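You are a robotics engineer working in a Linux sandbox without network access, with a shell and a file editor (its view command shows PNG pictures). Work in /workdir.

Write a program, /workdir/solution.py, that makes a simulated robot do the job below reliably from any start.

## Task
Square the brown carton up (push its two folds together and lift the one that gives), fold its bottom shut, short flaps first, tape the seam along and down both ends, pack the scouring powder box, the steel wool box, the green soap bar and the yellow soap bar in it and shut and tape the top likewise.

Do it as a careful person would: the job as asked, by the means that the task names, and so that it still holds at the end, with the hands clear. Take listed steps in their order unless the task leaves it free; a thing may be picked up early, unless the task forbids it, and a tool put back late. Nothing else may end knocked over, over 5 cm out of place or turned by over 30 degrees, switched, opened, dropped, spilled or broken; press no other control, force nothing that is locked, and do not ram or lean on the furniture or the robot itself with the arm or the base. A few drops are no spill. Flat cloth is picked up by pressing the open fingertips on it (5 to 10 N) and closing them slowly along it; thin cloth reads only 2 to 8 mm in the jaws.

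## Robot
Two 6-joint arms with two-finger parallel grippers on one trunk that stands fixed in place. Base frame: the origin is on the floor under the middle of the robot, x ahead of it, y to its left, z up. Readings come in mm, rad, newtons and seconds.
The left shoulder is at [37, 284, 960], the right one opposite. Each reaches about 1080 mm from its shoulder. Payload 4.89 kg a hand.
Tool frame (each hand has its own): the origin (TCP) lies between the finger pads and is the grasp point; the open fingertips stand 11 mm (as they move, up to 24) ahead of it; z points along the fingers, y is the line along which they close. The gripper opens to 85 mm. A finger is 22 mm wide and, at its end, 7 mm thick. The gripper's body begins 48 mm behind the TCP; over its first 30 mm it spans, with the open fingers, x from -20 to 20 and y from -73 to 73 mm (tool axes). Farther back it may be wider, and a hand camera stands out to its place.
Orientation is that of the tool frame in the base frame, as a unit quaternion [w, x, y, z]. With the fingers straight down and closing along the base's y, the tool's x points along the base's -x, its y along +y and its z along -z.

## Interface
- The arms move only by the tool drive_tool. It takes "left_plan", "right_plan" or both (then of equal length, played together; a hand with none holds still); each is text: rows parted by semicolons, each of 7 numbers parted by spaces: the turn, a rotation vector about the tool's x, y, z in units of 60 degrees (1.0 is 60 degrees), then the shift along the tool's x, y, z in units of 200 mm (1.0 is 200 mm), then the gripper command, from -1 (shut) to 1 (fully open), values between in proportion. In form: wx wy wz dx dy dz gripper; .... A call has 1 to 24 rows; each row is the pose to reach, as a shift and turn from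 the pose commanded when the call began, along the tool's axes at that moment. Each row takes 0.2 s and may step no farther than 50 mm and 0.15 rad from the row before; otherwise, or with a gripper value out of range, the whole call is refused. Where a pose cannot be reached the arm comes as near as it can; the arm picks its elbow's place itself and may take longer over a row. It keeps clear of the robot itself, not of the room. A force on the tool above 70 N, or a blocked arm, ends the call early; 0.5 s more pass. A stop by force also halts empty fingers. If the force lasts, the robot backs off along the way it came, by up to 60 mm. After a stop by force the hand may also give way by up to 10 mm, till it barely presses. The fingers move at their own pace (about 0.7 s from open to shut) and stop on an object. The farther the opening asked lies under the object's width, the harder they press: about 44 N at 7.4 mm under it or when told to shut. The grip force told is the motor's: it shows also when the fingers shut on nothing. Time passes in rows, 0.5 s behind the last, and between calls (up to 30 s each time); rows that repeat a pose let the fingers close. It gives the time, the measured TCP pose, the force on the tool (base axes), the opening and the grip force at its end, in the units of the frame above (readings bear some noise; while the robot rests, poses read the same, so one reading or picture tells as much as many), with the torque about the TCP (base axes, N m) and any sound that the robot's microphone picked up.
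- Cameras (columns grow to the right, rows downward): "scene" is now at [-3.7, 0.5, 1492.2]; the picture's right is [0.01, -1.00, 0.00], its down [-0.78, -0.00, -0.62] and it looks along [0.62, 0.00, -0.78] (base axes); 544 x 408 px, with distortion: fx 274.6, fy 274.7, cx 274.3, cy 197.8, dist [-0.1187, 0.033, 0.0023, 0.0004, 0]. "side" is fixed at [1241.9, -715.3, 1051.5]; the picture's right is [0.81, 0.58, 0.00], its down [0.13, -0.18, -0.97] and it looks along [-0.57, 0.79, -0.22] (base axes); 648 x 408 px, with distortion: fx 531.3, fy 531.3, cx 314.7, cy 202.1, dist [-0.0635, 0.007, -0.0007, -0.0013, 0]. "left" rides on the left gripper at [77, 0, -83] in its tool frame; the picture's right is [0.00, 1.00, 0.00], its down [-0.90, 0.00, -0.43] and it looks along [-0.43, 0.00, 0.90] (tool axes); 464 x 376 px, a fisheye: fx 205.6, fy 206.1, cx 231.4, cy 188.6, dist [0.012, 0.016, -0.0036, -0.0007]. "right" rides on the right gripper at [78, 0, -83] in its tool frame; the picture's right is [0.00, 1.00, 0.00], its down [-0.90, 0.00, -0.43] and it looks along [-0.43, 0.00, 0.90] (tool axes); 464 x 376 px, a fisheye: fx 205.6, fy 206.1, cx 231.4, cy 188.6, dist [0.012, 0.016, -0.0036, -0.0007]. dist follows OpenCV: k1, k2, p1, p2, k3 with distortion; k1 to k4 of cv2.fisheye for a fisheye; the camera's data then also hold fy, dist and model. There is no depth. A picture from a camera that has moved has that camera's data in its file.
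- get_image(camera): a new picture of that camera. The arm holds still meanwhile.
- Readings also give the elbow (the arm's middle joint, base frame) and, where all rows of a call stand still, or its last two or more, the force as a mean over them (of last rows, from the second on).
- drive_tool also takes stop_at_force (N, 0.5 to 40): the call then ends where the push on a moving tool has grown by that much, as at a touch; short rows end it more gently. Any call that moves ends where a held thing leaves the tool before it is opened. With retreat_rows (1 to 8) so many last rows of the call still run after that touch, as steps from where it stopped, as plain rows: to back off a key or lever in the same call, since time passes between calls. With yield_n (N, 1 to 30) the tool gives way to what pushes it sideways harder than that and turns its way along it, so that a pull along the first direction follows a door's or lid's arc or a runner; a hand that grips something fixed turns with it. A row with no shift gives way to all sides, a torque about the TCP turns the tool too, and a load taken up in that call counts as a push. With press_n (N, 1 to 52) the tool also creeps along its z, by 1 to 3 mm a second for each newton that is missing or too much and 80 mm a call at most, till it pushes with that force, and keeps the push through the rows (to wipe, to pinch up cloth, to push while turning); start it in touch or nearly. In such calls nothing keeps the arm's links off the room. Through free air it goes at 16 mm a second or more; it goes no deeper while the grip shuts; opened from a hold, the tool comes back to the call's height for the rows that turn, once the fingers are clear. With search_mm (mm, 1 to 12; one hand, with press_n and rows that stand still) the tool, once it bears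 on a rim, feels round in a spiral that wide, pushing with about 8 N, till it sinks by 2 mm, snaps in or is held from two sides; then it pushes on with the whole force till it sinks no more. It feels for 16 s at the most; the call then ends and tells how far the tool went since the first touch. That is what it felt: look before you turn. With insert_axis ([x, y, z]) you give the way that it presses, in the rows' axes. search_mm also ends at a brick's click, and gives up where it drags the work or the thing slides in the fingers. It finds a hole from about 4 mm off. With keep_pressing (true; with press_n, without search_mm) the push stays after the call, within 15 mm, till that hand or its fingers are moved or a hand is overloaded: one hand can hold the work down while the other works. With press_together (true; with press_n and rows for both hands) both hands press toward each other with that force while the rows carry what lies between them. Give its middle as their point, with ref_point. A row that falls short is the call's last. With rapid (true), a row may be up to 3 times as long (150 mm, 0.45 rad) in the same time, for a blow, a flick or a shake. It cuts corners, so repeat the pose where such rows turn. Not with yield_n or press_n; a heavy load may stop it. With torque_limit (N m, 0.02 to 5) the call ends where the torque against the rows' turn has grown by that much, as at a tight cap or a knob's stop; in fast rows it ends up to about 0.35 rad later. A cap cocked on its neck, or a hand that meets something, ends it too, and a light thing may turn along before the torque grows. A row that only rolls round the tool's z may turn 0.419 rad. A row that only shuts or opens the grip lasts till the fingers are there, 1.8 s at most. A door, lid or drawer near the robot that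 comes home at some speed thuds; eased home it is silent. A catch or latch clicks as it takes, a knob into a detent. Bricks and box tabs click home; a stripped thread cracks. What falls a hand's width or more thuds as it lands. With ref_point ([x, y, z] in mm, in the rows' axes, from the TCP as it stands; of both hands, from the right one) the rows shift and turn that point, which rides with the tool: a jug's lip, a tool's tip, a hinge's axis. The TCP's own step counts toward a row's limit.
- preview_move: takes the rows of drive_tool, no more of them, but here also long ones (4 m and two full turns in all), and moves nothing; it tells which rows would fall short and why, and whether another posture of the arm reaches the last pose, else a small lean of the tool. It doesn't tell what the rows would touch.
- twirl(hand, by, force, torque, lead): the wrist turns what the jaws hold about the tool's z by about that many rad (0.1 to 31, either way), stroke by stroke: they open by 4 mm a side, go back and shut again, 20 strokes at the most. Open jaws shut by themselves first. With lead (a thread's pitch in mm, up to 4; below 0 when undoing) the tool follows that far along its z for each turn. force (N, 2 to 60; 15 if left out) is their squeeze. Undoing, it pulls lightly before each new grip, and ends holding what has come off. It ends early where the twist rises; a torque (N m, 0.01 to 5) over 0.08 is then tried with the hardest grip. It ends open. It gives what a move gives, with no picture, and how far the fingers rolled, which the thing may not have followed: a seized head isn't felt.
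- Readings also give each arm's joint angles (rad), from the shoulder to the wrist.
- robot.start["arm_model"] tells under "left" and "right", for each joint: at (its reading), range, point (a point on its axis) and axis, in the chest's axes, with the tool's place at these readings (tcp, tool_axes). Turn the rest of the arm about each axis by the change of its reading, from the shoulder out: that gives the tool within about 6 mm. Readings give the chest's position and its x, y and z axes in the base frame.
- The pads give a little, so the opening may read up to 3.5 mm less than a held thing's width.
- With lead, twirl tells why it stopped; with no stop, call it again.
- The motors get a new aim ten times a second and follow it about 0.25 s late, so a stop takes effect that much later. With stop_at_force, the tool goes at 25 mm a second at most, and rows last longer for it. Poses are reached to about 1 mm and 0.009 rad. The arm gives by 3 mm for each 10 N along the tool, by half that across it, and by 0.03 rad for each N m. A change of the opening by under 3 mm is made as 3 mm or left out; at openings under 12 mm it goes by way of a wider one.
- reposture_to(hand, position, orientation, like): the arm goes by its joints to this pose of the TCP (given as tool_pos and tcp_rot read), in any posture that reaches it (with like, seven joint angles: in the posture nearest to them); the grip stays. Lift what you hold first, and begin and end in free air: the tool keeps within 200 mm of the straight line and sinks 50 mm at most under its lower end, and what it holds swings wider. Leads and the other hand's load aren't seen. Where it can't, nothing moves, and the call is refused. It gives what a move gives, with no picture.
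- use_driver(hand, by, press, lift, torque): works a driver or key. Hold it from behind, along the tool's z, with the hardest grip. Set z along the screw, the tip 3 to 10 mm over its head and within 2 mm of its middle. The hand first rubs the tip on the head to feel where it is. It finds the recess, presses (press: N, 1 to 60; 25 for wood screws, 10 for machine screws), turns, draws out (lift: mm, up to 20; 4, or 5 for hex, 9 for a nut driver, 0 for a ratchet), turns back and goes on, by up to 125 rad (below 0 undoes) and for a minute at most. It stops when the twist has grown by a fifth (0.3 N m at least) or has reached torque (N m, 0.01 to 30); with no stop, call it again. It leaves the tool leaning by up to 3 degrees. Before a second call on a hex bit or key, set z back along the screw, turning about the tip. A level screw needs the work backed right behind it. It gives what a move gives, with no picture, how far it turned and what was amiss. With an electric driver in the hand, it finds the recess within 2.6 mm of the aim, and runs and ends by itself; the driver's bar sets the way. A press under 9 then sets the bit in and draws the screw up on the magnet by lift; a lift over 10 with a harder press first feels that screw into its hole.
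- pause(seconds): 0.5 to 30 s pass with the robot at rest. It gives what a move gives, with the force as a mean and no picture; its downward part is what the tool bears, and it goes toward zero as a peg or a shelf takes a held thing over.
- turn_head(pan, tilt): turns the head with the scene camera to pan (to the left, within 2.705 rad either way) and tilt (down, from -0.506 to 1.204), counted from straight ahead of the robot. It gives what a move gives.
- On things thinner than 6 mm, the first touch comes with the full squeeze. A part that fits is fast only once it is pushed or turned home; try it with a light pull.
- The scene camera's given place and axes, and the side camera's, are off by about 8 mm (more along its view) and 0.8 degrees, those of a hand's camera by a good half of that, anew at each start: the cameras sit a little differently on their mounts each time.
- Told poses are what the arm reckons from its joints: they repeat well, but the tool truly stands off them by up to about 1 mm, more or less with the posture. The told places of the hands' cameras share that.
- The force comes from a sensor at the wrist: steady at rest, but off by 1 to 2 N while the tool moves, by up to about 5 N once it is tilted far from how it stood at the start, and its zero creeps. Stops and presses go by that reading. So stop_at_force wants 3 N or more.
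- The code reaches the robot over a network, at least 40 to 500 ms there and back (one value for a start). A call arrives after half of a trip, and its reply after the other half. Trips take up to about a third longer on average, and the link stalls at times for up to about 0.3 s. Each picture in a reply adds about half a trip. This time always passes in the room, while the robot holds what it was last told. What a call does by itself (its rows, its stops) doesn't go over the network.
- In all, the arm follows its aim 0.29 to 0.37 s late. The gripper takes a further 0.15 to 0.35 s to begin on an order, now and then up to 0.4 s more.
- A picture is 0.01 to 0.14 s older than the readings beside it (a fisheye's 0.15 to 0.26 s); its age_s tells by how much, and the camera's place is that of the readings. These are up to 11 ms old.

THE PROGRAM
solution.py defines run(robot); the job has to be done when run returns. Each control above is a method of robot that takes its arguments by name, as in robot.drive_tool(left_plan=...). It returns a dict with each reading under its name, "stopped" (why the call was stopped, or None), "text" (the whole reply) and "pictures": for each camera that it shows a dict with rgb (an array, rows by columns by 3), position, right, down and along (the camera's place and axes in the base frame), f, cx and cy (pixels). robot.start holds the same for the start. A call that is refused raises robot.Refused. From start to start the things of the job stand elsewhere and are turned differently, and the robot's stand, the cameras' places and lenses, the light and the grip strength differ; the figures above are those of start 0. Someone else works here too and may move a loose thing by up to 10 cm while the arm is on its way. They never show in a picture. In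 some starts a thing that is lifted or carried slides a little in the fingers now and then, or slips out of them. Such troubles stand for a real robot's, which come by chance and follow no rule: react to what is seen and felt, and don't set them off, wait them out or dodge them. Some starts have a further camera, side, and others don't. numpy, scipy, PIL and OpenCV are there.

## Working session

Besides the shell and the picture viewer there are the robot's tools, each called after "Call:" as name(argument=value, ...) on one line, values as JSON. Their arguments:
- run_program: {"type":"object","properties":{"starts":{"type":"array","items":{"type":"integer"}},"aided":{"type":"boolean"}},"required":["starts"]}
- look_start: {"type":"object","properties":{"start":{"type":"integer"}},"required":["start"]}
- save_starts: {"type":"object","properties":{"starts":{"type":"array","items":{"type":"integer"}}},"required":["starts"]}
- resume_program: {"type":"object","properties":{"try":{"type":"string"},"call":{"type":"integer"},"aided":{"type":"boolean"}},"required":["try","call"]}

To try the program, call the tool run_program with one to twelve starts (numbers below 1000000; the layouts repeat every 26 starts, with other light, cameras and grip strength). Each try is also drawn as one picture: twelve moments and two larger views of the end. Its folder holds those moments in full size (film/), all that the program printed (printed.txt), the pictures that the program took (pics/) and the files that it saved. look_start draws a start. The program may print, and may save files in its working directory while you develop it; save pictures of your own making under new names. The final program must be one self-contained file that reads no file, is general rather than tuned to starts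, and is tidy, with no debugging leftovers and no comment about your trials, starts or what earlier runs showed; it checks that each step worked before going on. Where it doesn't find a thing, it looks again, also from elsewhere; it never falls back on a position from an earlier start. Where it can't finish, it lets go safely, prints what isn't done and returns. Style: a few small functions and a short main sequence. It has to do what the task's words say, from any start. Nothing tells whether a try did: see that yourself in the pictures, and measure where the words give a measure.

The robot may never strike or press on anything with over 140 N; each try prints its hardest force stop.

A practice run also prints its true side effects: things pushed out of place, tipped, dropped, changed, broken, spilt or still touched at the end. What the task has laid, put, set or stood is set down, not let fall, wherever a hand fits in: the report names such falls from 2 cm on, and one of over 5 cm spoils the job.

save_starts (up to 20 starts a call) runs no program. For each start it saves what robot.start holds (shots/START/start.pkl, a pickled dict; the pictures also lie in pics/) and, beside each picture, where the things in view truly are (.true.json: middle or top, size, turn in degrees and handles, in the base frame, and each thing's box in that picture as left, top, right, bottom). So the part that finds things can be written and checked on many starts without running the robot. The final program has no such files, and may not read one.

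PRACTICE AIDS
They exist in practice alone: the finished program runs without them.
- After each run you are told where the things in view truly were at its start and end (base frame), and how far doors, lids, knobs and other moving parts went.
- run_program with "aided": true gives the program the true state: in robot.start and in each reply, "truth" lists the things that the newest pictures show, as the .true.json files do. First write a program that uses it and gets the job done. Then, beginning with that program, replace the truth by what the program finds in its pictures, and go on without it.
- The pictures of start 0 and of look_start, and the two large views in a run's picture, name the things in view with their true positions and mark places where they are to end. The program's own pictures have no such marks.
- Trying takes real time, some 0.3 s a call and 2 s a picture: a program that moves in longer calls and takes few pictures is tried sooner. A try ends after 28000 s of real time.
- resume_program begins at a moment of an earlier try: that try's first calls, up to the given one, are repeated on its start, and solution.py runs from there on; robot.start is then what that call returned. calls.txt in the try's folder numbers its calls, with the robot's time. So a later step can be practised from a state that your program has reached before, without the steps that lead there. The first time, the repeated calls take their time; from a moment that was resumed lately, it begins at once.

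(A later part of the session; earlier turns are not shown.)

Call:
run_program(starts=[44,45,20,21,22,23,24,25,36], aided=true)

```text
start 44: the program ran to its end; ended at 756 s after 310 calls; force stops 0; side effects: none; picture: runs/062_start44/film.png
truly, at the start (base frame, mm): scouring powder box middle [931.0, 170.0, 760.0], turned -86.0 degrees; brown carton inside top [810.0, -146.0, 816.0], turned -116.0 degrees; steel wool box middle [940.0, 71.0, 759.0], turned -82.0 degrees; green soap bar middle [808.0, 160.0, 756.0], turned -83.0 degrees; yellow soap bar middle [816.0, 60.0, 756.0], turned -88.0 degrees; brown carton back bottom flap middle [704.0, -261.0, 748.0], turned to 0.0 degrees (shut 90.0, open 0.0); brown carton right bottom flap middle [692.0, -294.0, 742.0], turned to -0.0 degrees (shut 90.0, open 0.0); brown carton back wall middle [783.0, -300.0, 748.0], turned to 178.0 degrees (shut 90.0, open 0.0); brown carton right wall middle [768.0, -332.0, 742.0], turned to 2.0 degrees (shut 90.0, open 0.0); brown carton front bottom flap middle [770.0, -127.0, 739.0], turned to 0.0 degrees (shut 90.0, open 0.0); brown carton back top flap middle [863.0, -340.0, 748.0], turned to 0.0 degrees (shut 90.0, open 0.0); brown carton right top flap middle [844.0, -370.0, 742.0], turned to -0.0 degrees (shut 90.0, open 0.0); brown carton left bottom flap middle [789.0, -97.0, 746.0], turned to 0.0 degrees (shut 90.0, open 0.0); brown carton left wall middle [866.0, -135.0, 746.0], turned to 2.0 degrees (shut 90.0, open 0.0); brown carton front top flap middle [930.0, -205.0, 739.0], turned to 0.0 degrees (shut 90.0, open 0.0); brown carton left top flap middle [942.0, -172.0, 746.0], turned to 0.0 degrees (shut 90.0, open 0.0)
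truly, at the end (base frame, mm): brown carton middle [723.0, -212.0, 790.0], turned 154.0 degrees; scouring powder box middle [798.0, -167.0, 764.0], turned -117.0 degrees; brown carton inside top [757.0, -143.0, 745.0], turned 154.0 degrees; steel wool box middle [710.0, -121.0, 763.0], turned 64.0 degrees; green soap bar middle [808.0, 160.0, 756.0], turned -83.0 degrees; yellow soap bar middle [816.0, 60.0, 756.0], turned -88.0 degrees; blue tray middle [874.0, 115.0, 744.0], turned -85.0 degrees; brown carton back top flap middle [788.0, -74.0, 879.0], turned to 1.2 degrees (shut 90.0, open 0.0); brown carton back wall middle [788.0, -73.0, 790.0], turned to 91.0 degrees (shut 90.0, open 0.0); brown carton front top flap middle [723.0, -211.0, 879.0], turned to 1.3 degrees (shut 90.0, open 0.0); brown carton right top flap middle [655.0, -94.0, 875.0], turned to 0.0 degrees (shut 90.0, open 0.0); brown carton back bottom flap middle [772.0, -107.0, 739.0], turned to 90.1 degrees (shut 90.0, open 0.0); brown carton right wall middle [655.0, -93.0, 790.0], turned to 89.0 degrees (shut 90.0, open 0.0); brown carton left top flap middle [856.0, -191.0, 875.0], turned to 1.3 degrees (shut 90.0, open 0.0); brown carton right bottom flap middle [690.0, -110.0, 743.0], turned to 89.8 degrees (shut 90.0, open 0.0); brown carton left bottom flap middle [822.0, -175.0, 743.0], turned to 89.8 degrees (shut 90.0, open 0.0)
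truly, parts that move: brown carton back bottom flap turns from 90 (shut) to 0 (open) degrees: 0 at the start, 0 to 90.4 on the way, 90.1 at the end; brown carton right bottom flap turns from 90 (shut) to 0 (open) degrees: -0 at the start, -0.9 to 93.5 on the way, 89.8 at the end; brown carton back wall turns from 90 (shut) to 0 (open) degrees: 178 at the start, 45 to 178 on the way, 91 at the end; brown carton right wall turns from 90 (shut) to 0 (open) degrees: 2 at the start, 2 to 135 on the way, 89 at the end; brown carton front bottom flap turns from 90 (shut) to 0 (open) degrees: 0 at the start, 0 to 90.3 on the way, 90.1 at the end; brown carton back top flap turns from 90 (shut) to 0 (open) degrees: 0 at the start, -0.8 to 2.5 on the way, 1.2 at the end; brown carton right top flap turns from 90 (shut) to 0 (open) degrees: -0 at the start, -0 to -0 on the way, 0 at the end; brown carton left bottom flap turns from 90 (shut) to 0 (open) degrees: 0 at the start, 0 to 97.3 on the way, 89.8 at the end
   RETRY 277 pack the green soap bar is no longer where it was
   RETRY 288 pack the green soap bar is no longer where it was
   RETRY 299 pack the green soap bar is no longer where it was
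   RETRY 310 pack the green soap bar is no longer where it was
FAILED step 13 pack the green soap bar call 310 the green soap bar is no longer where it was confirm(bot, name, side)

start 45: the program ran to its end; ended at 1068 s after 415 calls; force stops 0; side effects: none; picture: runs/062_start45/film.png
truly, at the start (base frame, mm): scouring powder box middle [902.0, 192.0, 771.0], turned -91.0 degrees; brown carton inside top [762.0, -174.0, 826.0], turned -67.0 degrees; steel wool box middle [902.0, 92.0, 770.0], turned -87.0 degrees; green soap bar middle [778.0, 191.0, 767.0], turned -88.0 degrees; yellow soap bar middle [778.0, 91.0, 767.0], turned -93.0 degrees; brown carton left bottom flap middle [711.0, -157.0, 756.0], turned to 0.0 degrees (shut 90.0, open 0.0); brown carton front bottom flap middle [721.0, -191.0, 749.0], turned to 0.0 degrees (shut 90.0, open 0.0); blue tray middle [840.0, 141.0, 754.0], turned -90.0 degrees; brown carton back bottom flap middle [779.0, -329.0, 758.0], turned to 0.0 degrees (shut 90.0, open 0.0); brown carton left wall middle [790.0, -124.0, 756.0], turned to 2.0 degrees (shut 90.0, open 0.0); brown carton right bottom flap middle [796.0, -360.0, 752.0], turned to -0.0 degrees (shut 90.0, open 0.0)
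truly, at the end (base frame, mm): brown carton middle [742.0, -180.0, 800.0], turned 158.0 degrees; scouring powder box middle [811.0, -128.0, 774.0], turned -113.0 degrees; brown carton inside top [770.0, -109.0, 755.0], turned 158.0 degrees; steel wool box middle [719.0, -89.0, 773.0], turned 73.0 degrees; green soap bar middle [815.0, -129.0, 808.0], turned -112.0 degrees; yellow soap bar middle [718.0, -89.0, 806.0], turned 68.0 degrees
truly, parts that move: brown carton left bottom flap turns from 90 (shut) to 0 (open) degrees: 0 at the start, 0 to 98.5 on the way, 89.7 at the end; brown carton front bottom flap turns from 90 (shut) to 0 (open) degrees: 0 at the start, 0 to 90.3 on the way, 90 at the end; brown carton back bottom flap turns from 90 (shut) to 0 (open) degrees: 0 at the start, 0 to 90.4 on the way, 90 at the end; brown carton left wall turns from 90 (shut) to 0 (open) degrees: 2 at the start, 2 to 135 on the way, 89.4 at the end; brown carton right bottom flap turns from 90 (shut) to 0 (open) degrees: -0 at the start, -0 to 92.8 on the way, 89.7 at the end; brown carton left top flap turns from 90 (shut) to 0 (open) degrees: 0 at the start, 0 to 92.4 on the way, 90 at the end; brown carton front top flap turns from 90 (shut) to 0 (open) degrees: 0 at the start, 0 to 90.3 on the way, 90.3 at the end; brown carton back wall turns from 90 (shut) to 0 (open) degrees: 178 at the start, 45 to 178 on the way, 90.6 at the end
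   RETRY 240 pack a hand met something where it should move freely
ALL DONE t=1068

start 20: the program ran to its end; ended at 1085 s after 424 calls; force stops 0; side effects: none; picture: runs/062_start20/film.png
truly, at the start (base frame, mm): brown carton middle [826.0, -190.0, 749.0], turned -65.0 degrees; scouring powder box middle [940.0, 149.0, 770.0], turned -94.0 degrees; brown carton inside top [785.0, -209.0, 826.0], turned -65.0 degrees; steel wool box middle [935.0, 49.0, 769.0], turned -90.0 degrees; green soap bar middle [816.0, 155.0, 766.0], turned -91.0 degrees; yellow soap bar middle [811.0, 55.0, 766.0], turned -96.0 degrees; brown carton left bottom flap middle [734.0, -194.0, 756.0], turned to 0.0 degrees (shut 90.0, open 0.0); brown carton front bottom flap middle [745.0, -228.0, 749.0], turned to 0.0 degrees (shut 90.0, open 0.0); blue tray middle [876.0, 102.0, 754.0], turned -93.0 degrees; brown carton left wall middle [811.0, -158.0, 756.0], turned to 2.0 degrees (shut 90.0, open 0.0); brown carton back bottom flap middle [809.0, -363.0, 758.0], turned to 0.0 degrees (shut 90.0, open 0.0); brown carton back wall middle [890.0, -325.0, 758.0], turned to 178.0 degrees (shut 90.0, open 0.0); brown carton left top flap middle [888.0, -122.0, 756.0], turned to 0.0 degrees (shut 90.0, open 0.0)
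truly, at the end (base frame, mm): brown carton middle [756.0, -200.0, 800.0], turned 160.0 degrees; scouring powder box middle [823.0, -145.0, 773.0], turned -111.0 degrees; brown carton inside top [782.0, -128.0, 755.0], turned 160.0 degrees; steel wool box middle [726.0, -108.0, 773.0], turned 70.0 degrees; green soap bar middle [823.0, -145.0, 807.0], turned -110.0 degrees; yellow soap bar middle [728.0, -109.0, 805.0], turned 69.0 degrees
truly, parts that move: brown carton left bottom flap turns from 90 (shut) to 0 (open) degrees: 0 at the start, 0 to 99.3 on the way, 89.7 at the end; brown carton front bottom flap turns from 90 (shut) to 0 (open) degrees: 0 at the start, 0 to 90.3 on the way, 90 at the end; brown carton left wall turns from 90 (shut) to 0 (open) degrees: 2 at the start, 2 to 135 on the way, 89.8 at the end; brown carton back bottom flap turns from 90 (shut) to 0 (open) degrees: 0 at the start, -0.2 to 90.4 on the way, 90 at the end; brown carton back wall turns from 90 (shut) to 0 (open) degrees: 178 at the start, 45 to 178 on the way, 90.2 at the end; brown carton left top flap turns from 90 (shut) to 0 (open) degrees: 0 at the start, 0 to 92.2 on the way, 90 at the end; brown carton back top flap turns from 90 (shut) to 0 (open) degrees: 0 at the start, -2 to 90.4 on the way, 90.3 at the end; brown carton front top flap turns from 90 (shut) to 0 (open) degrees: 0 at the start, 0 to 90.3 on the way, 89.9 at the end
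   RETRY 272 pack the green soap bar is no longer where it was
ALL DONE t=1085

start 21: the program ran to its end; ended at 1225 s after 453 calls; force stops 0; side effects: none; picture: runs/062_start21/film.png
truly, at the start (base frame, mm): scouring powder box middle [395.0, 44.0, 755.0], turned -12.0 degrees; brown carton inside top [718.0, -166.0, 810.0], turned 12.0 degrees; steel wool box middle [493.0, 24.0, 754.0], turned -8.0 degrees; green soap bar middle [370.0, -78.0, 751.0], turned -9.0 degrees; yellow soap bar middle [468.0, -98.0, 751.0], turned -14.0 degrees; brown carton left bottom flap middle [692.0, -213.0, 740.0], turned to 0.0 degrees (shut 90.0, open 0.0); blue tray middle [432.0, -27.0, 738.0], turned -11.0 degrees; brown carton left top flap middle [656.0, -47.0, 740.0], turned to 0.0 degrees (shut 90.0, open 0.0); checked towel middle [521.0, 357.0, 757.0], its own corners [[433.0, 403.0, 733.0], [529.0, 346.0, 733.0], [620.0, 309.0, 733.0], [499.0, 444.0, 733.0]], 23% lying open; brown carton front top flap middle [689.0, -35.0, 734.0], turned to 0.0 degrees (shut 90.0, open 0.0); brown carton front bottom flap middle [728.0, -209.0, 734.0], turned to 0.0 degrees (shut 90.0, open 0.0); brown carton left wall middle [674.0, -130.0, 740.0], turned to 2.0 degrees (shut 90.0, open 0.0); carton leaflet middle [875.0, 276.0, 864.0], turned -5.0 degrees; brown carton back top flap middle [835.0, -3.0, 743.0], turned to 0.0 degrees (shut 90.0, open 0.0)
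truly, at the end (base frame, mm): brown carton middle [702.0, -182.0, 784.0], turned 153.0 degrees; scouring powder box middle [774.0, -134.0, 758.0], turned -116.0 degrees; brown carton inside top [736.0, -113.0, 740.0], turned 153.0 degrees; steel wool box middle [684.0, -88.0, 757.0], turned -117.0 degrees; green soap bar middle [780.0, -137.0, 792.0], turned 63.0 degrees; yellow soap bar middle [684.0, -87.0, 790.0], turned 63.0 degrees; checked towel middle [521.0, 357.0, 757.0], its own corners [[433.0, 403.0, 733.0], [529.0, 346.0, 733.0], [620.0, 309.0, 733.0], [499.0, 444.0, 733.0]], 23% lying open; brown carton front top flap middle [719.0, -148.0, 835.0], turned to 90.3 degrees (shut 90.0, open 0.0)
truly, parts that move: brown carton left bottom flap turns from 90 (shut) to 0 (open) degrees: 0 at the start, 0 to 97 on the way, 89.7 at the end; brown carton left top flap turns from 90 (shut) to 0 (open) degrees: 0 at the start, 0 to 93.1 on the way, 89.9 at the end; brown carton front top flap turns from 90 (shut) to 0 (open) degrees: 0 at the start, 0 to 90.3 on the way, 90.3 at the end; brown carton front bottom flap turns from 90 (shut) to 0 (open) degrees: 0 at the start, 0 to 90.3 on the way, 90 at the end; brown carton left wall turns from 90 (shut) to 0 (open) degrees: 2 at the start, 2 to 135 on the way, 88.8 at the end; brown carton back top flap turns from 90 (shut) to 0 (open) degrees: 0 at the start, -0.4 to 90.4 on the way, 90.3 at the end; brown carton back wall turns from 90 (shut) to 0 (open) degrees: 178 at the start, 45 to 178 on the way, 91.2 at the end; brown carton back bottom flap turns from 90 (shut) to 0 (open) degrees: 0 at the start, -0.2 to 90.4 on the way, 90 at the end
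   RETRY 45 lay_carton_ready the flat carton does not slide to its place
   RETRY 52 bring_gun_in_reach there is no free way for the right arm
ALL DONE t=1225

start 22: the program ran to its end; ended at 1199 s after 453 calls; force stops 0; side effects: none; picture: runs/062_start22/film.png
truly, at the start (base frame, mm): brown carton middle [747.0, -137.0, 748.0], turned -28.0 degrees; scouring powder box middle [584.0, 168.0, 769.0], turned -49.0 degrees; brown carton inside top [726.0, -176.0, 825.0], turned -28.0 degrees; steel wool box middle [651.0, 94.0, 768.0], turned -45.0 degrees; green soap bar middle [492.0, 85.0, 765.0], turned -46.0 degrees; yellow soap bar middle [559.0, 10.0, 765.0], turned -51.0 degrees; checked towel middle [855.0, 304.0, 772.0], its own corners [[819.0, 397.0, 747.0], [854.0, 291.0, 747.0], [898.0, 203.0, 747.0], [896.0, 384.0, 747.0]], 23% lying open; brown carton left bottom flap middle [676.0, -195.0, 754.0], turned to 0.0 degrees (shut 90.0, open 0.0); blue tray middle [571.0, 89.0, 753.0], turned -48.0 degrees; brown carton front bottom flap middle [705.0, -215.0, 748.0], turned to 0.0 degrees (shut 90.0, open 0.0); brown carton left wall middle [716.0, -120.0, 754.0], turned to 2.0 degrees (shut 90.0, open 0.0); brown carton left top flap middle [756.0, -45.0, 754.0], turned to 0.0 degrees (shut 90.0, open 0.0); brown carton back bottom flap middle [837.0, -286.0, 757.0], turned to 0.0 degrees (shut 90.0, open 0.0); brown carton front top flap middle [789.0, -58.0, 748.0], turned to 0.0 degrees (shut 90.0, open 0.0); brown carton right bottom flap middle [870.0, -299.0, 751.0], turned to -0.0 degrees (shut 90.0, open 0.0); brown carton back wall middle [879.0, -208.0, 757.0], turned to 178.0 degrees (shut 90.0, open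 0.0)
truly, at the end (base frame, mm): brown carton middle [695.0, -218.0, 799.0], turned 153.0 degrees; scouring powder box middle [768.0, -171.0, 772.0], turned -118.0 degrees; brown carton inside top [730.0, -149.0, 754.0], turned 153.0 degrees; steel wool box middle [680.0, -123.0, 771.0], turned 62.0 degrees; green soap bar middle [771.0, -170.0, 806.0], turned -117.0 degrees; yellow soap bar middle [686.0, -127.0, 804.0], turned 62.0 degrees; brown carton front top flap middle [712.0, -184.0, 849.0], turned to 90.2 degrees (shut 90.0, open 0.0); brown carton right top flap middle [664.0, -115.0, 845.0], turned to 89.9 degrees (shut 90.0, open 0.0); blue tray middle [571.0, 89.0, 753.0], turned -48.0 degrees
truly, parts that move: brown carton left bottom flap turns from 90 (shut) to 0 (open) degrees: 0 at the start, 0 to 95.3 on the way, 89.7 at the end; brown carton front bottom flap turns from 90 (shut) to 0 (open) degrees: 0 at the start, 0 to 90.3 on the way, 90 at the end; brown carton left wall turns from 90 (shut) to 0 (open) degrees: 2 at the start, 2 to 135 on the way, 89.5 at the end; brown carton left top flap turns from 90 (shut) to 0 (open) degrees: 0 at the start, 0 to 92.1 on the way, 89.9 at the end; brown carton back bottom flap turns from 90 (shut) to 0 (open) degrees: 0 at the start, -0.3 to 90.3 on the way, 90 at the end; brown carton front top flap turns from 90 (shut) to 0 (open) degrees: 0 at the start, 0 to 90.3 on the way, 90.2 at the end; brown carton right bottom flap turns from 90 (shut) to 0 (open) degrees: -0 at the start, -2.3 to 93.2 on the way, 89.7 at the end; brown carton back wall turns from 90 (shut) to 0 (open) degrees: 178 at the start, 45 to 178 on the way, 90.5 at the end
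   RETRY 133 tape_seam the gun slipped out of the hand
   RETRY 249 pack the scouring powder box slipped out of the hand
ALL DONE t=1199

start 23: the program ran to its end; ended at 1311 s after 514 calls; force stops 0; side effects: carton back top is still touched; carton front top is still touched; tape gun is still touched; picture: runs/062_start23/film.png
truly, at the start (base frame, mm): scouring powder box middle [341.0, 90.0, 761.0], turned 6.0 degrees; brown carton inside top [679.0, -70.0, 816.0], turned 14.0 degrees; steel wool box middle [440.0, 103.0, 760.0], turned 10.0 degrees; green soap bar middle [356.0, -33.0, 757.0], turned 9.0 degrees; yellow soap bar middle [455.0, -20.0, 757.0], turned 4.0 degrees; brown carton left top flap middle [614.0, 47.0, 746.0], turned to 0.0 degrees (shut 90.0, open 0.0); brown carton front top flap middle [647.0, 59.0, 740.0], turned to 0.0 degrees (shut 90.0, open 0.0); carton leaflet middle [811.0, 392.0, 870.0], turned -3.0 degrees; brown carton back top flap middle [793.0, 95.0, 749.0], turned to 0.0 degrees (shut 90.0, open 0.0); brown carton left wall middle [635.0, -35.0, 746.0], turned to 2.0 degrees (shut 90.0, open 0.0); brown carton left bottom flap middle [655.0, -118.0, 746.0], turned to 0.0 degrees (shut 90.0, open 0.0); brown carton front bottom flap middle [690.0, -113.0, 740.0], turned to 0.0 degrees (shut 90.0, open 0.0); brown carton back wall middle [814.0, 9.0, 749.0], turned to 178.0 degrees (shut 90.0, open 0.0); checked towel middle [430.0, 417.0, 763.0], its own corners [[337.0, 451.0, 739.0], [440.0, 408.0, 739.0], [535.0, 382.0, 739.0], [398.0, 500.0, 739.0]], 23% lying open; blue tray middle [398.0, 35.0, 744.0], turned 7.0 degrees; brown carton right wall middle [848.0, 18.0, 742.0],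 turned to 2.0 degrees (shut 90.0, open 0.0)
truly, at the end (base frame, mm): brown carton middle [739.0, 36.0, 790.0], turned -20.0 degrees; scouring powder box middle [758.0, -51.0, 764.0], turned -109.0 degrees; brown carton inside top [713.0, -36.0, 746.0], turned -20.0 degrees; steel wool box middle [666.0, -16.0, 763.0], turned -112.0 degrees; green soap bar middle [760.0, -57.0, 798.0], turned 69.0 degrees; yellow soap bar middle [668.0, -22.0, 796.0], turned -111.0 degrees; brown carton left top flap middle [645.0, -11.0, 837.0], turned to 90.0 degrees (shut 90.0, open 0.0); red tape gun middle [876.0, -97.0, 960.0], turned -46.0 degrees; brown carton front top flap middle [726.0, 0.0, 841.0], turned to 90.3 degrees (shut 90.0, open 0.0); brown carton back top flap middle [703.0, -74.0, 841.0], turned to 90.3 degrees (shut 90.0, open 0.0); brown carton left wall middle [609.0, 1.0, 790.0], turned to 88.7 degrees (shut 90.0, open 0.0); brown carton left bottom flap middle [645.0, -11.0, 743.0], turned to 89.7 degrees (shut 90.0, open 0.0); brown carton back wall middle [690.0, -110.0, 790.0], turned to 91.3 degrees (shut 90.0, open 0.0); brown carton front bottom flap middle [726.0, 0.0, 740.0], turned to 90.0 degrees (shut 90.0, open 0.0); brown carton back bottom flap middle [703.0, -74.0, 740.0], turned to 90.0 degrees (shut 90.0, open 0.0); brown carton right top flap middle [784.0, -63.0, 837.0], turned to 90.0 degrees (shut 90.0, open 0.0)
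truly, parts that move: brown carton left top flap turns from 90 (shut) to 0 (open) degrees: 0 at the start, 0 to 96.9 on the way, 90 at the end; brown carton front top flap turns from 90 (shut) to 0 (open) degrees: 0 at the start, -1.4 to 90.4 on the way, 90.3 at the end; brown carton back top flap turns from 90 (shut) to 0 (open) degrees: 0 at the start, -0.1 to 90.3 on the way, 90.3 at the end; brown carton left wall turns from 90 (shut) to 0 (open) degrees: 2 at the start, 2 to 135 on the way, 88.7 at the end; brown carton left bottom flap turns from 90 (shut) to 0 (open) degrees: 0 at the start, 0 to 92.8 on the way, 89.7 at the end; brown carton front bottom flap turns from 90 (shut) to 0 (open) degrees: 0 at the start, -0.4 to 90.4 on the way, 90 at the end; brown carton back wall turns from 90 (shut) to 0 (open) degrees: 178 at the start, 45 to 178 on the way, 91.3 at the end; brown carton right wall turns from 90 (shut) to 0 (open) degrees: 2 at the start, 2 to 135 on the way, 88.6 at the end
   RETRY 274 pack a hand met something where it should move freely
   RETRY 407 tape_seam the roller does not bear on the carton
   RETRY 449 tape_seam the roller does not bear on the carton
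   RETRY 482 tape_seam the roller does not bear on the carton
   RETRY 514 tape_seam the roller does not bear on the carton
FAILED step 18 tape the top call 514 the roller does not bear on the carton File "solution.py", line 1449, in tape_seam

start 24: the program ran to its end; ended at 1093 s after 435 calls; force stops 0; side effects: none; picture: runs/062_start24/film.png
truly, at the start (base frame, mm): brown carton middle [781.0, -89.0, 744.0], turned -54.0 degrees; scouring powder box middle [589.0, 147.0, 765.0], turned -38.0 degrees; brown carton inside top [745.0, -115.0, 821.0], turned -54.0 degrees; steel wool box middle [669.0, 87.0, 764.0], turned -34.0 degrees; green soap bar middle [514.0, 48.0, 761.0], turned -35.0 degrees; yellow soap bar middle [594.0, -12.0, 761.0], turned -40.0 degrees; blue tray middle [591.0, 68.0, 749.0], turned -37.0 degrees; checked towel middle [861.0, 322.0, 767.0], its own corners [[816.0, 410.0, 743.0], [861.0, 309.0, 743.0], [914.0, 225.0, 743.0], [893.0, 405.0, 743.0]], 23% lying open; brown carton front bottom flap middle [710.0, -141.0, 744.0], turned to 0.0 degrees (shut 90.0, open 0.0); brown carton back bottom flap middle [797.0, -262.0, 753.0], turned to 0.0 degrees (shut 90.0, open 0.0); brown carton left bottom flap middle [692.0, -110.0, 750.0], turned to 0.0 degrees (shut 90.0, open 0.0); brown carton left top flap middle [830.0, -11.0, 750.0], turned to 0.0 degrees (shut 90.0, open 0.0); brown carton right bottom flap middle [821.0, -288.0, 746.0], turned to -0.0 degrees (shut 90.0, open 0.0); brown carton left wall middle [761.0, -60.0, 750.0], turned to 2.0 degrees (shut 90.0, open 0.0); brown carton front top flap middle [853.0, -37.0, 744.0], turned to 0.0 degrees (shut 90.0, open 0.0); brown carton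 back wall middle [869.0, -210.0, 753.0], turned to 178.0 degrees (shut 90.0, open 0.0)
truly, at the end (base frame, mm): brown carton middle [696.0, -233.0, 794.0], turned 156.0 degrees; scouring powder box middle [764.0, -180.0, 768.0], turned -114.0 degrees; brown carton inside top [727.0, -163.0, 750.0], turned 156.0 degrees; steel wool box middle [674.0, -141.0, 767.0], turned 67.0 degrees; green soap bar middle [773.0, -187.0, 802.0], turned -115.0 degrees; yellow soap bar middle [675.0, -142.0, 800.0], turned -113.0 degrees; brown carton front top flap middle [712.0, -198.0, 845.0], turned to 90.2 degrees (shut 90.0, open 0.0); brown carton right top flap middle [660.0, -132.0, 841.0], turned to 89.9 degrees (shut 90.0, open 0.0)
truly, parts that move: brown carton front bottom flap turns from 90 (shut) to 0 (open) degrees: 0 at the start, 0 to 90.3 on the way, 90 at the end; brown carton back bottom flap turns from 90 (shut) to 0 (open) degrees: 0 at the start, -0.1 to 90.5 on the way, 90 at the end; brown carton left bottom flap turns from 90 (shut) to 0 (open) degrees: 0 at the start, 0 to 97 on the way, 89.7 at the end; brown carton left top flap turns from 90 (shut) to 0 (open) degrees: 0 at the start, 0 to 92.5 on the way, 89.9 at the end; brown carton right bottom flap turns from 90 (shut) to 0 (open) degrees: -0 at the start, -0.1 to 92.8 on the way, 89.7 at the end; brown carton left wall turns from 90 (shut) to 0 (open) degrees: 2 at the start, 2 to 135 on the way, 89.4 at the end; brown carton front top flap turns from 90 (shut) to 0 (open) degrees: 0 at the start, 0 to 90.3 on the way, 90.2 at the end; brown carton back wall turns from 90 (shut) to 0 (open) degrees: 178 at the start, 45 to 178 on the way, 90.6 at the end
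ALL DONE t=1093

start 25: the program ran to its end; ended at 1072 s after 443 calls; force stops 0; side effects: none; picture: runs/062_start25/film.png
truly, at the start (base frame, mm): scouring powder box middle [924.0, 146.0, 766.0], turned -84.0 degrees; brown carton inside top [804.0, -180.0, 822.0], turned -83.0 degrees; steel wool box middle [935.0, 46.0, 765.0], turned -80.0 degrees; green soap bar middle [800.0, 131.0, 762.0], turned -81.0 degrees; yellow soap bar middle [812.0, 32.0, 762.0], turned -86.0 degrees; brown carton back bottom flap middle [777.0, -334.0, 754.0], turned to 0.0 degrees (shut 90.0, open 0.0); brown carton right bottom flap middle [785.0, -369.0, 748.0], turned to -0.0 degrees (shut 90.0, open 0.0); brown carton back wall middle [866.0, -324.0, 754.0], turned to 178.0 degrees (shut 90.0, open 0.0); brown carton right wall middle [870.0, -359.0, 748.0], turned to 2.0 degrees (shut 90.0, open 0.0); brown carton front bottom flap middle [760.0, -185.0, 745.0], turned to 0.0 degrees (shut 90.0, open 0.0); brown carton left bottom flap middle [760.0, -150.0, 751.0], turned to 0.0 degrees (shut 90.0, open 0.0); brown carton right top flap middle [954.0, -349.0, 748.0], turned to -0.0 degrees (shut 90.0, open 0.0); brown carton back top flap middle [954.0, -314.0, 754.0], turned to 0.0 degrees (shut 90.0, open 0.0); red tape gun middle [942.0, -551.0, 772.0], turned 7.0 degrees; brown carton left wall middle [844.0, -140.0, 751.0], turned to 2.0 degrees (shut 90.0, open 0.0); blue tray middle [868.0, 89.0, 750.0], turned -83.0 degrees
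truly, at the end (base frame, mm): brown carton middle [755.0, -214.0, 796.0], turned 161.0 degrees; scouring powder box middle [821.0, -162.0, 769.0], turned -111.0 degrees; brown carton inside top [780.0, -141.0, 751.0], turned 161.0 degrees; steel wool box middle [726.0, -123.0, 768.0], turned 69.0 degrees; green soap bar middle [822.0, -164.0, 803.0], turned -111.0 degrees; yellow soap bar middle [723.0, -122.0, 801.0], turned 69.0 degrees
truly, parts that move: brown carton back bottom flap turns from 90 (shut) to 0 (open) degrees: 0 at the start, -1 to 90.4 on the way, 90 at the end; brown carton right bottom flap turns from 90 (shut) to 0 (open) degrees: -0 at the start, -2 to 92.3 on the way, 89.7 at the end; brown carton back wall turns from 90 (shut) to 0 (open) degrees: 178 at the start, 45 to 178 on the way, 91.3 at the end; brown carton right wall turns from 90 (shut) to 0 (open) degrees: 2 at the start, 2 to 135 on the way, 88.7 at the end; brown carton front bottom flap turns from 90 (shut) to 0 (open) degrees: 0 at the start, -1.4 to 90.3 on the way, 90 at the end; brown carton left bottom flap turns from 90 (shut) to 0 (open) degrees: 0 at the start, 0 to 96.7 on the way, 89.7 at the end; brown carton right top flap turns from 90 (shut) to 0 (open) degrees: -0 at the start, -0 to 96.6 on the way, 90 at the end; brown carton back top flap turns from 90 (shut) to 0 (open) degrees: 0 at the start, -0.8 to 90.4 on the way, 90.3 at the end
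   RETRY 276 pack the green soap bar is no longer where it was
   RETRY 287 pack the green soap bar is no longer where it was
ALL DONE t=1072

start 36: the program ran to its end; ended at 724 s after 294 calls; force stops 0; side effects: none; picture: runs/062_start36/film.png
truly, at the start (base frame, mm): brown carton middle [706.0, -158.0, 746.0], turned -83.0 degrees; scouring powder box middle [884.0, 152.0, 767.0], turned -92.0 degrees; brown carton inside top [662.0, -164.0, 822.0], turned -83.0 degrees; steel wool box middle [882.0, 52.0, 766.0], turned -88.0 degrees; green soap bar middle [760.0, 154.0, 763.0], turned -89.0 degrees; yellow soap bar middle [758.0, 54.0, 763.0], turned -94.0 degrees; brown carton back bottom flap middle [636.0, -318.0, 755.0], turned to 0.0 degrees (shut 90.0, open 0.0); brown carton right bottom flap middle [644.0, -352.0, 748.0], turned to -0.0 degrees (shut 90.0, open 0.0); brown carton back wall middle [724.0, -307.0, 755.0], turned to 178.0 degrees (shut 90.0, open 0.0); brown carton front bottom flap middle [618.0, -169.0, 746.0], turned to 0.0 degrees (shut 90.0, open 0.0); brown carton left bottom flap middle [618.0, -134.0, 752.0], turned to 0.0 degrees (shut 90.0, open 0.0); brown carton left wall middle [702.0, -123.0, 752.0], turned to 2.0 degrees (shut 90.0, open 0.0); brown carton back top flap middle [813.0, -296.0, 755.0], turned to 0.0 degrees (shut 90.0, open 0.0); brown carton front top flap middle [794.0, -147.0, 746.0], turned to 0.0 degrees (shut 90.0, open 0.0); brown carton left top flap middle [786.0, -113.0, 752.0], turned to 0.0 degrees (shut 90.0, open 0.0); red tape gun middle [817.0, -515.0, 773.0], turned 3.0 degrees
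truly, at the end (base frame, mm): brown carton middle [686.0, -219.0, 796.0], turned 155.0 degrees; scouring powder box middle [759.0, -172.0, 770.0], turned -116.0 degrees; brown carton inside top [719.0, -149.0, 752.0], turned 155.0 degrees; steel wool box middle [667.0, -125.0, 769.0], turned 64.0 degrees; green soap bar middle [760.0, 154.0, 763.0], turned -89.0 degrees; yellow soap bar middle [758.0, 54.0, 763.0], turned -94.0 degrees; blue tray middle [821.0, 103.0, 750.0], turned -91.0 degrees; brown carton back top flap middle [750.0, -80.0, 885.0], turned to 1.0 degrees (shut 90.0, open 0.0); brown carton back wall middle [751.0, -79.0, 796.0], turned to 90.5 degrees (shut 90.0, open 0.0); brown carton front top flap middle [686.0, -218.0, 885.0], turned to 1.2 degrees (shut 90.0, open 0.0); brown carton right top flap middle [617.0, -101.0, 881.0], turned to 0.0 degrees (shut 90.0, open 0.0); brown carton back bottom flap middle [734.0, -114.0, 746.0], turned to 90.2 degrees (shut 90.0, open 0.0); brown carton right wall middle [617.0, -101.0, 796.0], turned to 89.5 degrees (shut 90.0, open 0.0); brown carton left top flap middle [819.0, -196.0, 881.0], turned to 0.6 degrees (shut 90.0, open 0.0); brown carton right bottom flap middle [652.0, -117.0, 749.0], turned to 89.9 degrees (shut 90.0, open 0.0); brown carton left bottom flap middle [785.0, -180.0, 749.0], turned to 89.9 degrees (shut 90.0, open 0.0)
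truly, parts that move: brown carton back bottom flap turns from 90 (shut) to 0 (open) degrees: 0 at the start, 0 to 90.4 on the way, 90.2 at the end; brown carton right bottom flap turns from 90 (shut) to 0 (open) degrees: -0 at the start, -0 to 92 on the way, 89.9 at the end; brown carton back wall turns from 90 (shut) to 0 (open) degrees: 178 at the start, 45 to 178 on the way, 90.5 at the end; brown carton front bottom flap turns from 90 (shut) to 0 (open) degrees: 0 at the start, 0 to 90.3 on the way, 90.1 at the end; brown carton left bottom flap turns from 90 (shut) to 0 (open) degrees: 0 at the start, 0 to 97.7 on the way, 89.9 at the end; brown carton left wall turns from 90 (shut) to 0 (open) degrees: 2 at the start, 2 to 135 on the way, 89.5 at the end; brown carton back top flap turns from 90 (shut) to 0 (open) degrees: 0 at the start, -2.2 to 1.3 on the way, 1 at the end; brown carton front top flap turns from 90 (shut) to 0 (open) degrees: 0 at the start, 0 to 5.3 on the way, 1.2 at the end
   RETRY 261 pack the green soap bar is no longer where it was
   RETRY 272 pack the green soap bar is no longer where it was
   RETRY 283 pack the green soap bar is no longer where it was
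   RETRY 294 pack the green soap bar is no longer where it was
FAILED step 13 pack the green soap bar call 294 the green soap bar is no longer where it was confirm(bot, name, side)
```

```bash
cd /workdir && ls && wc -l src/*.py && cat mk.py && cat dev/main.py
```

```text
__pycache__
dev
mk.py
mk.sh
pics
runs
shots
solution.py
src
start0
tmp
   98 src/a_geo.py
  194 src/b_vis.py
  149 src/c_things.py
  150 src/d_arm.py
  158 src/e_bot.py
  117 src/f_poses.py
  177 src/g_plan.py
  117 src/h_look.py
  153 src/i_square.py
  152 src/j_seal.py
   93 src/k_pack.py
   65 src/z_main.py
 1623 total
#!/usr/bin/env python3
# usage: mk.py [-v] [last] [run first]
import sys,glob,base64,pickle,py_compile
a=[x for x in sys.argv[1:] if x!='-v']; last=int(a[0]) if a else 99; st=''; first=0
if len(a)>1:
    d=sorted(glob.glob(f'/workdir/runs/{a[1]}*'))[0]; first=int(a[2]); b=open(f'{d}/state_{first}.pkl','rb').read(); st=base64.b64encode(b).decode(); print('resume',d.split('/')[-1],'call',pickle.loads(b)['calls'])
s=''.join(open(f).read() for f in sorted(glob.glob('/workdir/src/*.py'))+['/workdir/dev/dbg.py','/workdir/dev/main.py'])
open('/workdir/solution.py','w').write(s+f'FIRST,LAST,STATE={first},{last},{st!r}\nVERBOSE[0]={"-v" in sys.argv}\n'); py_compile.compile('/workdir/solution.py',doraise=True)
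import base64, traceback
class NP(pickle.Pickler): pass
def xy(F): return '(%.0f %.0f %.1f)' % (F[0, 3], F[1, 3], yaw_of(F))
def true_carton():
    g = lambda n: TRUTH.get('brown carton' + n)
    f, b, l, r = (g(n) for n in ('', ' back wall', ' left wall', ' right wall'))
    cs = [np.add(p['centre'], q['centre']) / 2 for p, q in ((f, b), (l, r)) if p and q]
    return np.mean(cs, 0) if cs else None, (l or r or {}).get('now')
def angles():
    return ' '.join('%s=%.0f' % (''.join(w[:2] for w in n.split()[2:4]), t['now']) for n, t in sorted(TRUTH.items()) if 'now' in t and abs(t['now']) > 2 and 'flap' in n)
def log(*a, loud=False):
    msg = ' '.join(map(str, a)); SPY[0].log.write(msg + '\n'); SPY[0].log.flush()
    if loud or VERBOSE[0]: _print(msg)
SPY = [None]
def wrap_finder(name, f):
    def g(*a):
        sc, F = f(*a); e = ''
        t = TRUTH.get({'tray': 'blue tray', 'gun': 'red tape gun', 'flat carton': 'brown carton'}.get(name, name))
        if t:
            D = inv(level(*t['centre'], t['yaw']) @ shift(-110 * (name == 'flat carton'), 0, 0)) @ F
            e = 'e(%.0f %.0f %.1f)' % (D[0, 3], D[1, 3], (yaw_of(D) + 45) % 90 - 45)
        log('   find', name, '%.2f' % sc, xy(F), e); return sc, F
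    return g
for _n in FINDERS: FINDERS[_n] = (wrap_finder(_n, FINDERS[_n][0]),) + FINDERS[_n][1:]
_fc = find_carton
def find_carton(*a):
    r = _fc(*a); c, an = true_carton()
    if r[0] < BEST.get(SPY[0].n, -1) + 0.005: return r
    BEST[SPY[0].n] = r[0]
    pickle.dump(([(p.data, p.eye) for p in a[0]], a[1:], r, dict(TRUTH)), open('carton_%03d.pkl' % SPY[0].n, 'wb'))
    log('   carton %.2f' % r[0], r[1][:3, 3].round(), 'corner %.1f' % r[2], an, 'e', None if c is None else (r[1][:3, 3] - c).round(), angles()); return r
BEST = {}
def frozen(bot): return {**{a: b for a, b in bot.__dict__.items() if a not in ('robot', 'reply')}, 'loads': {a: tuple(b) for a, b in bot.loads.items()}}
def run(robot):
    bot = Bot(Spy(robot)); SPY[0] = bot.robot
    if STATE: bot.__dict__.update(pickle.loads(base64.b64decode(STATE))); bot.robot.n = bot.calls; bot.loads = {a: Load(*b) for a, b in bot.loads.items()}
    for k, (name, step, *arguments) in enumerate(STEPS):
        if k < FIRST: continue
        bot.calls = bot.robot.n
        pickle.dump(frozen(bot), open('state_%d.pkl' % k, 'wb'))
        log('STEP', k, name, 'call', bot.calls, 't=%.0f' % bot.reply['time'])
        if k > LAST: return
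        try: PERFORM(bot, step, *arguments)
        except Trouble as t:
            log('FAILED step', k, name, 'call', bot.robot.n, t, traceback.format_exc().splitlines()[-5].strip()[:100], loud=True); return
    log('ALL DONE t=%.0f' % bot.reply['time'], loud=True)
    bot.calls = bot.robot.n
    pickle.dump(frozen(bot), open('state_%d.pkl' % len(STEPS), 'wb'))
PERFORM = globals().get('perform') or (lambda bot, step, *a: step(bot, *a))
```

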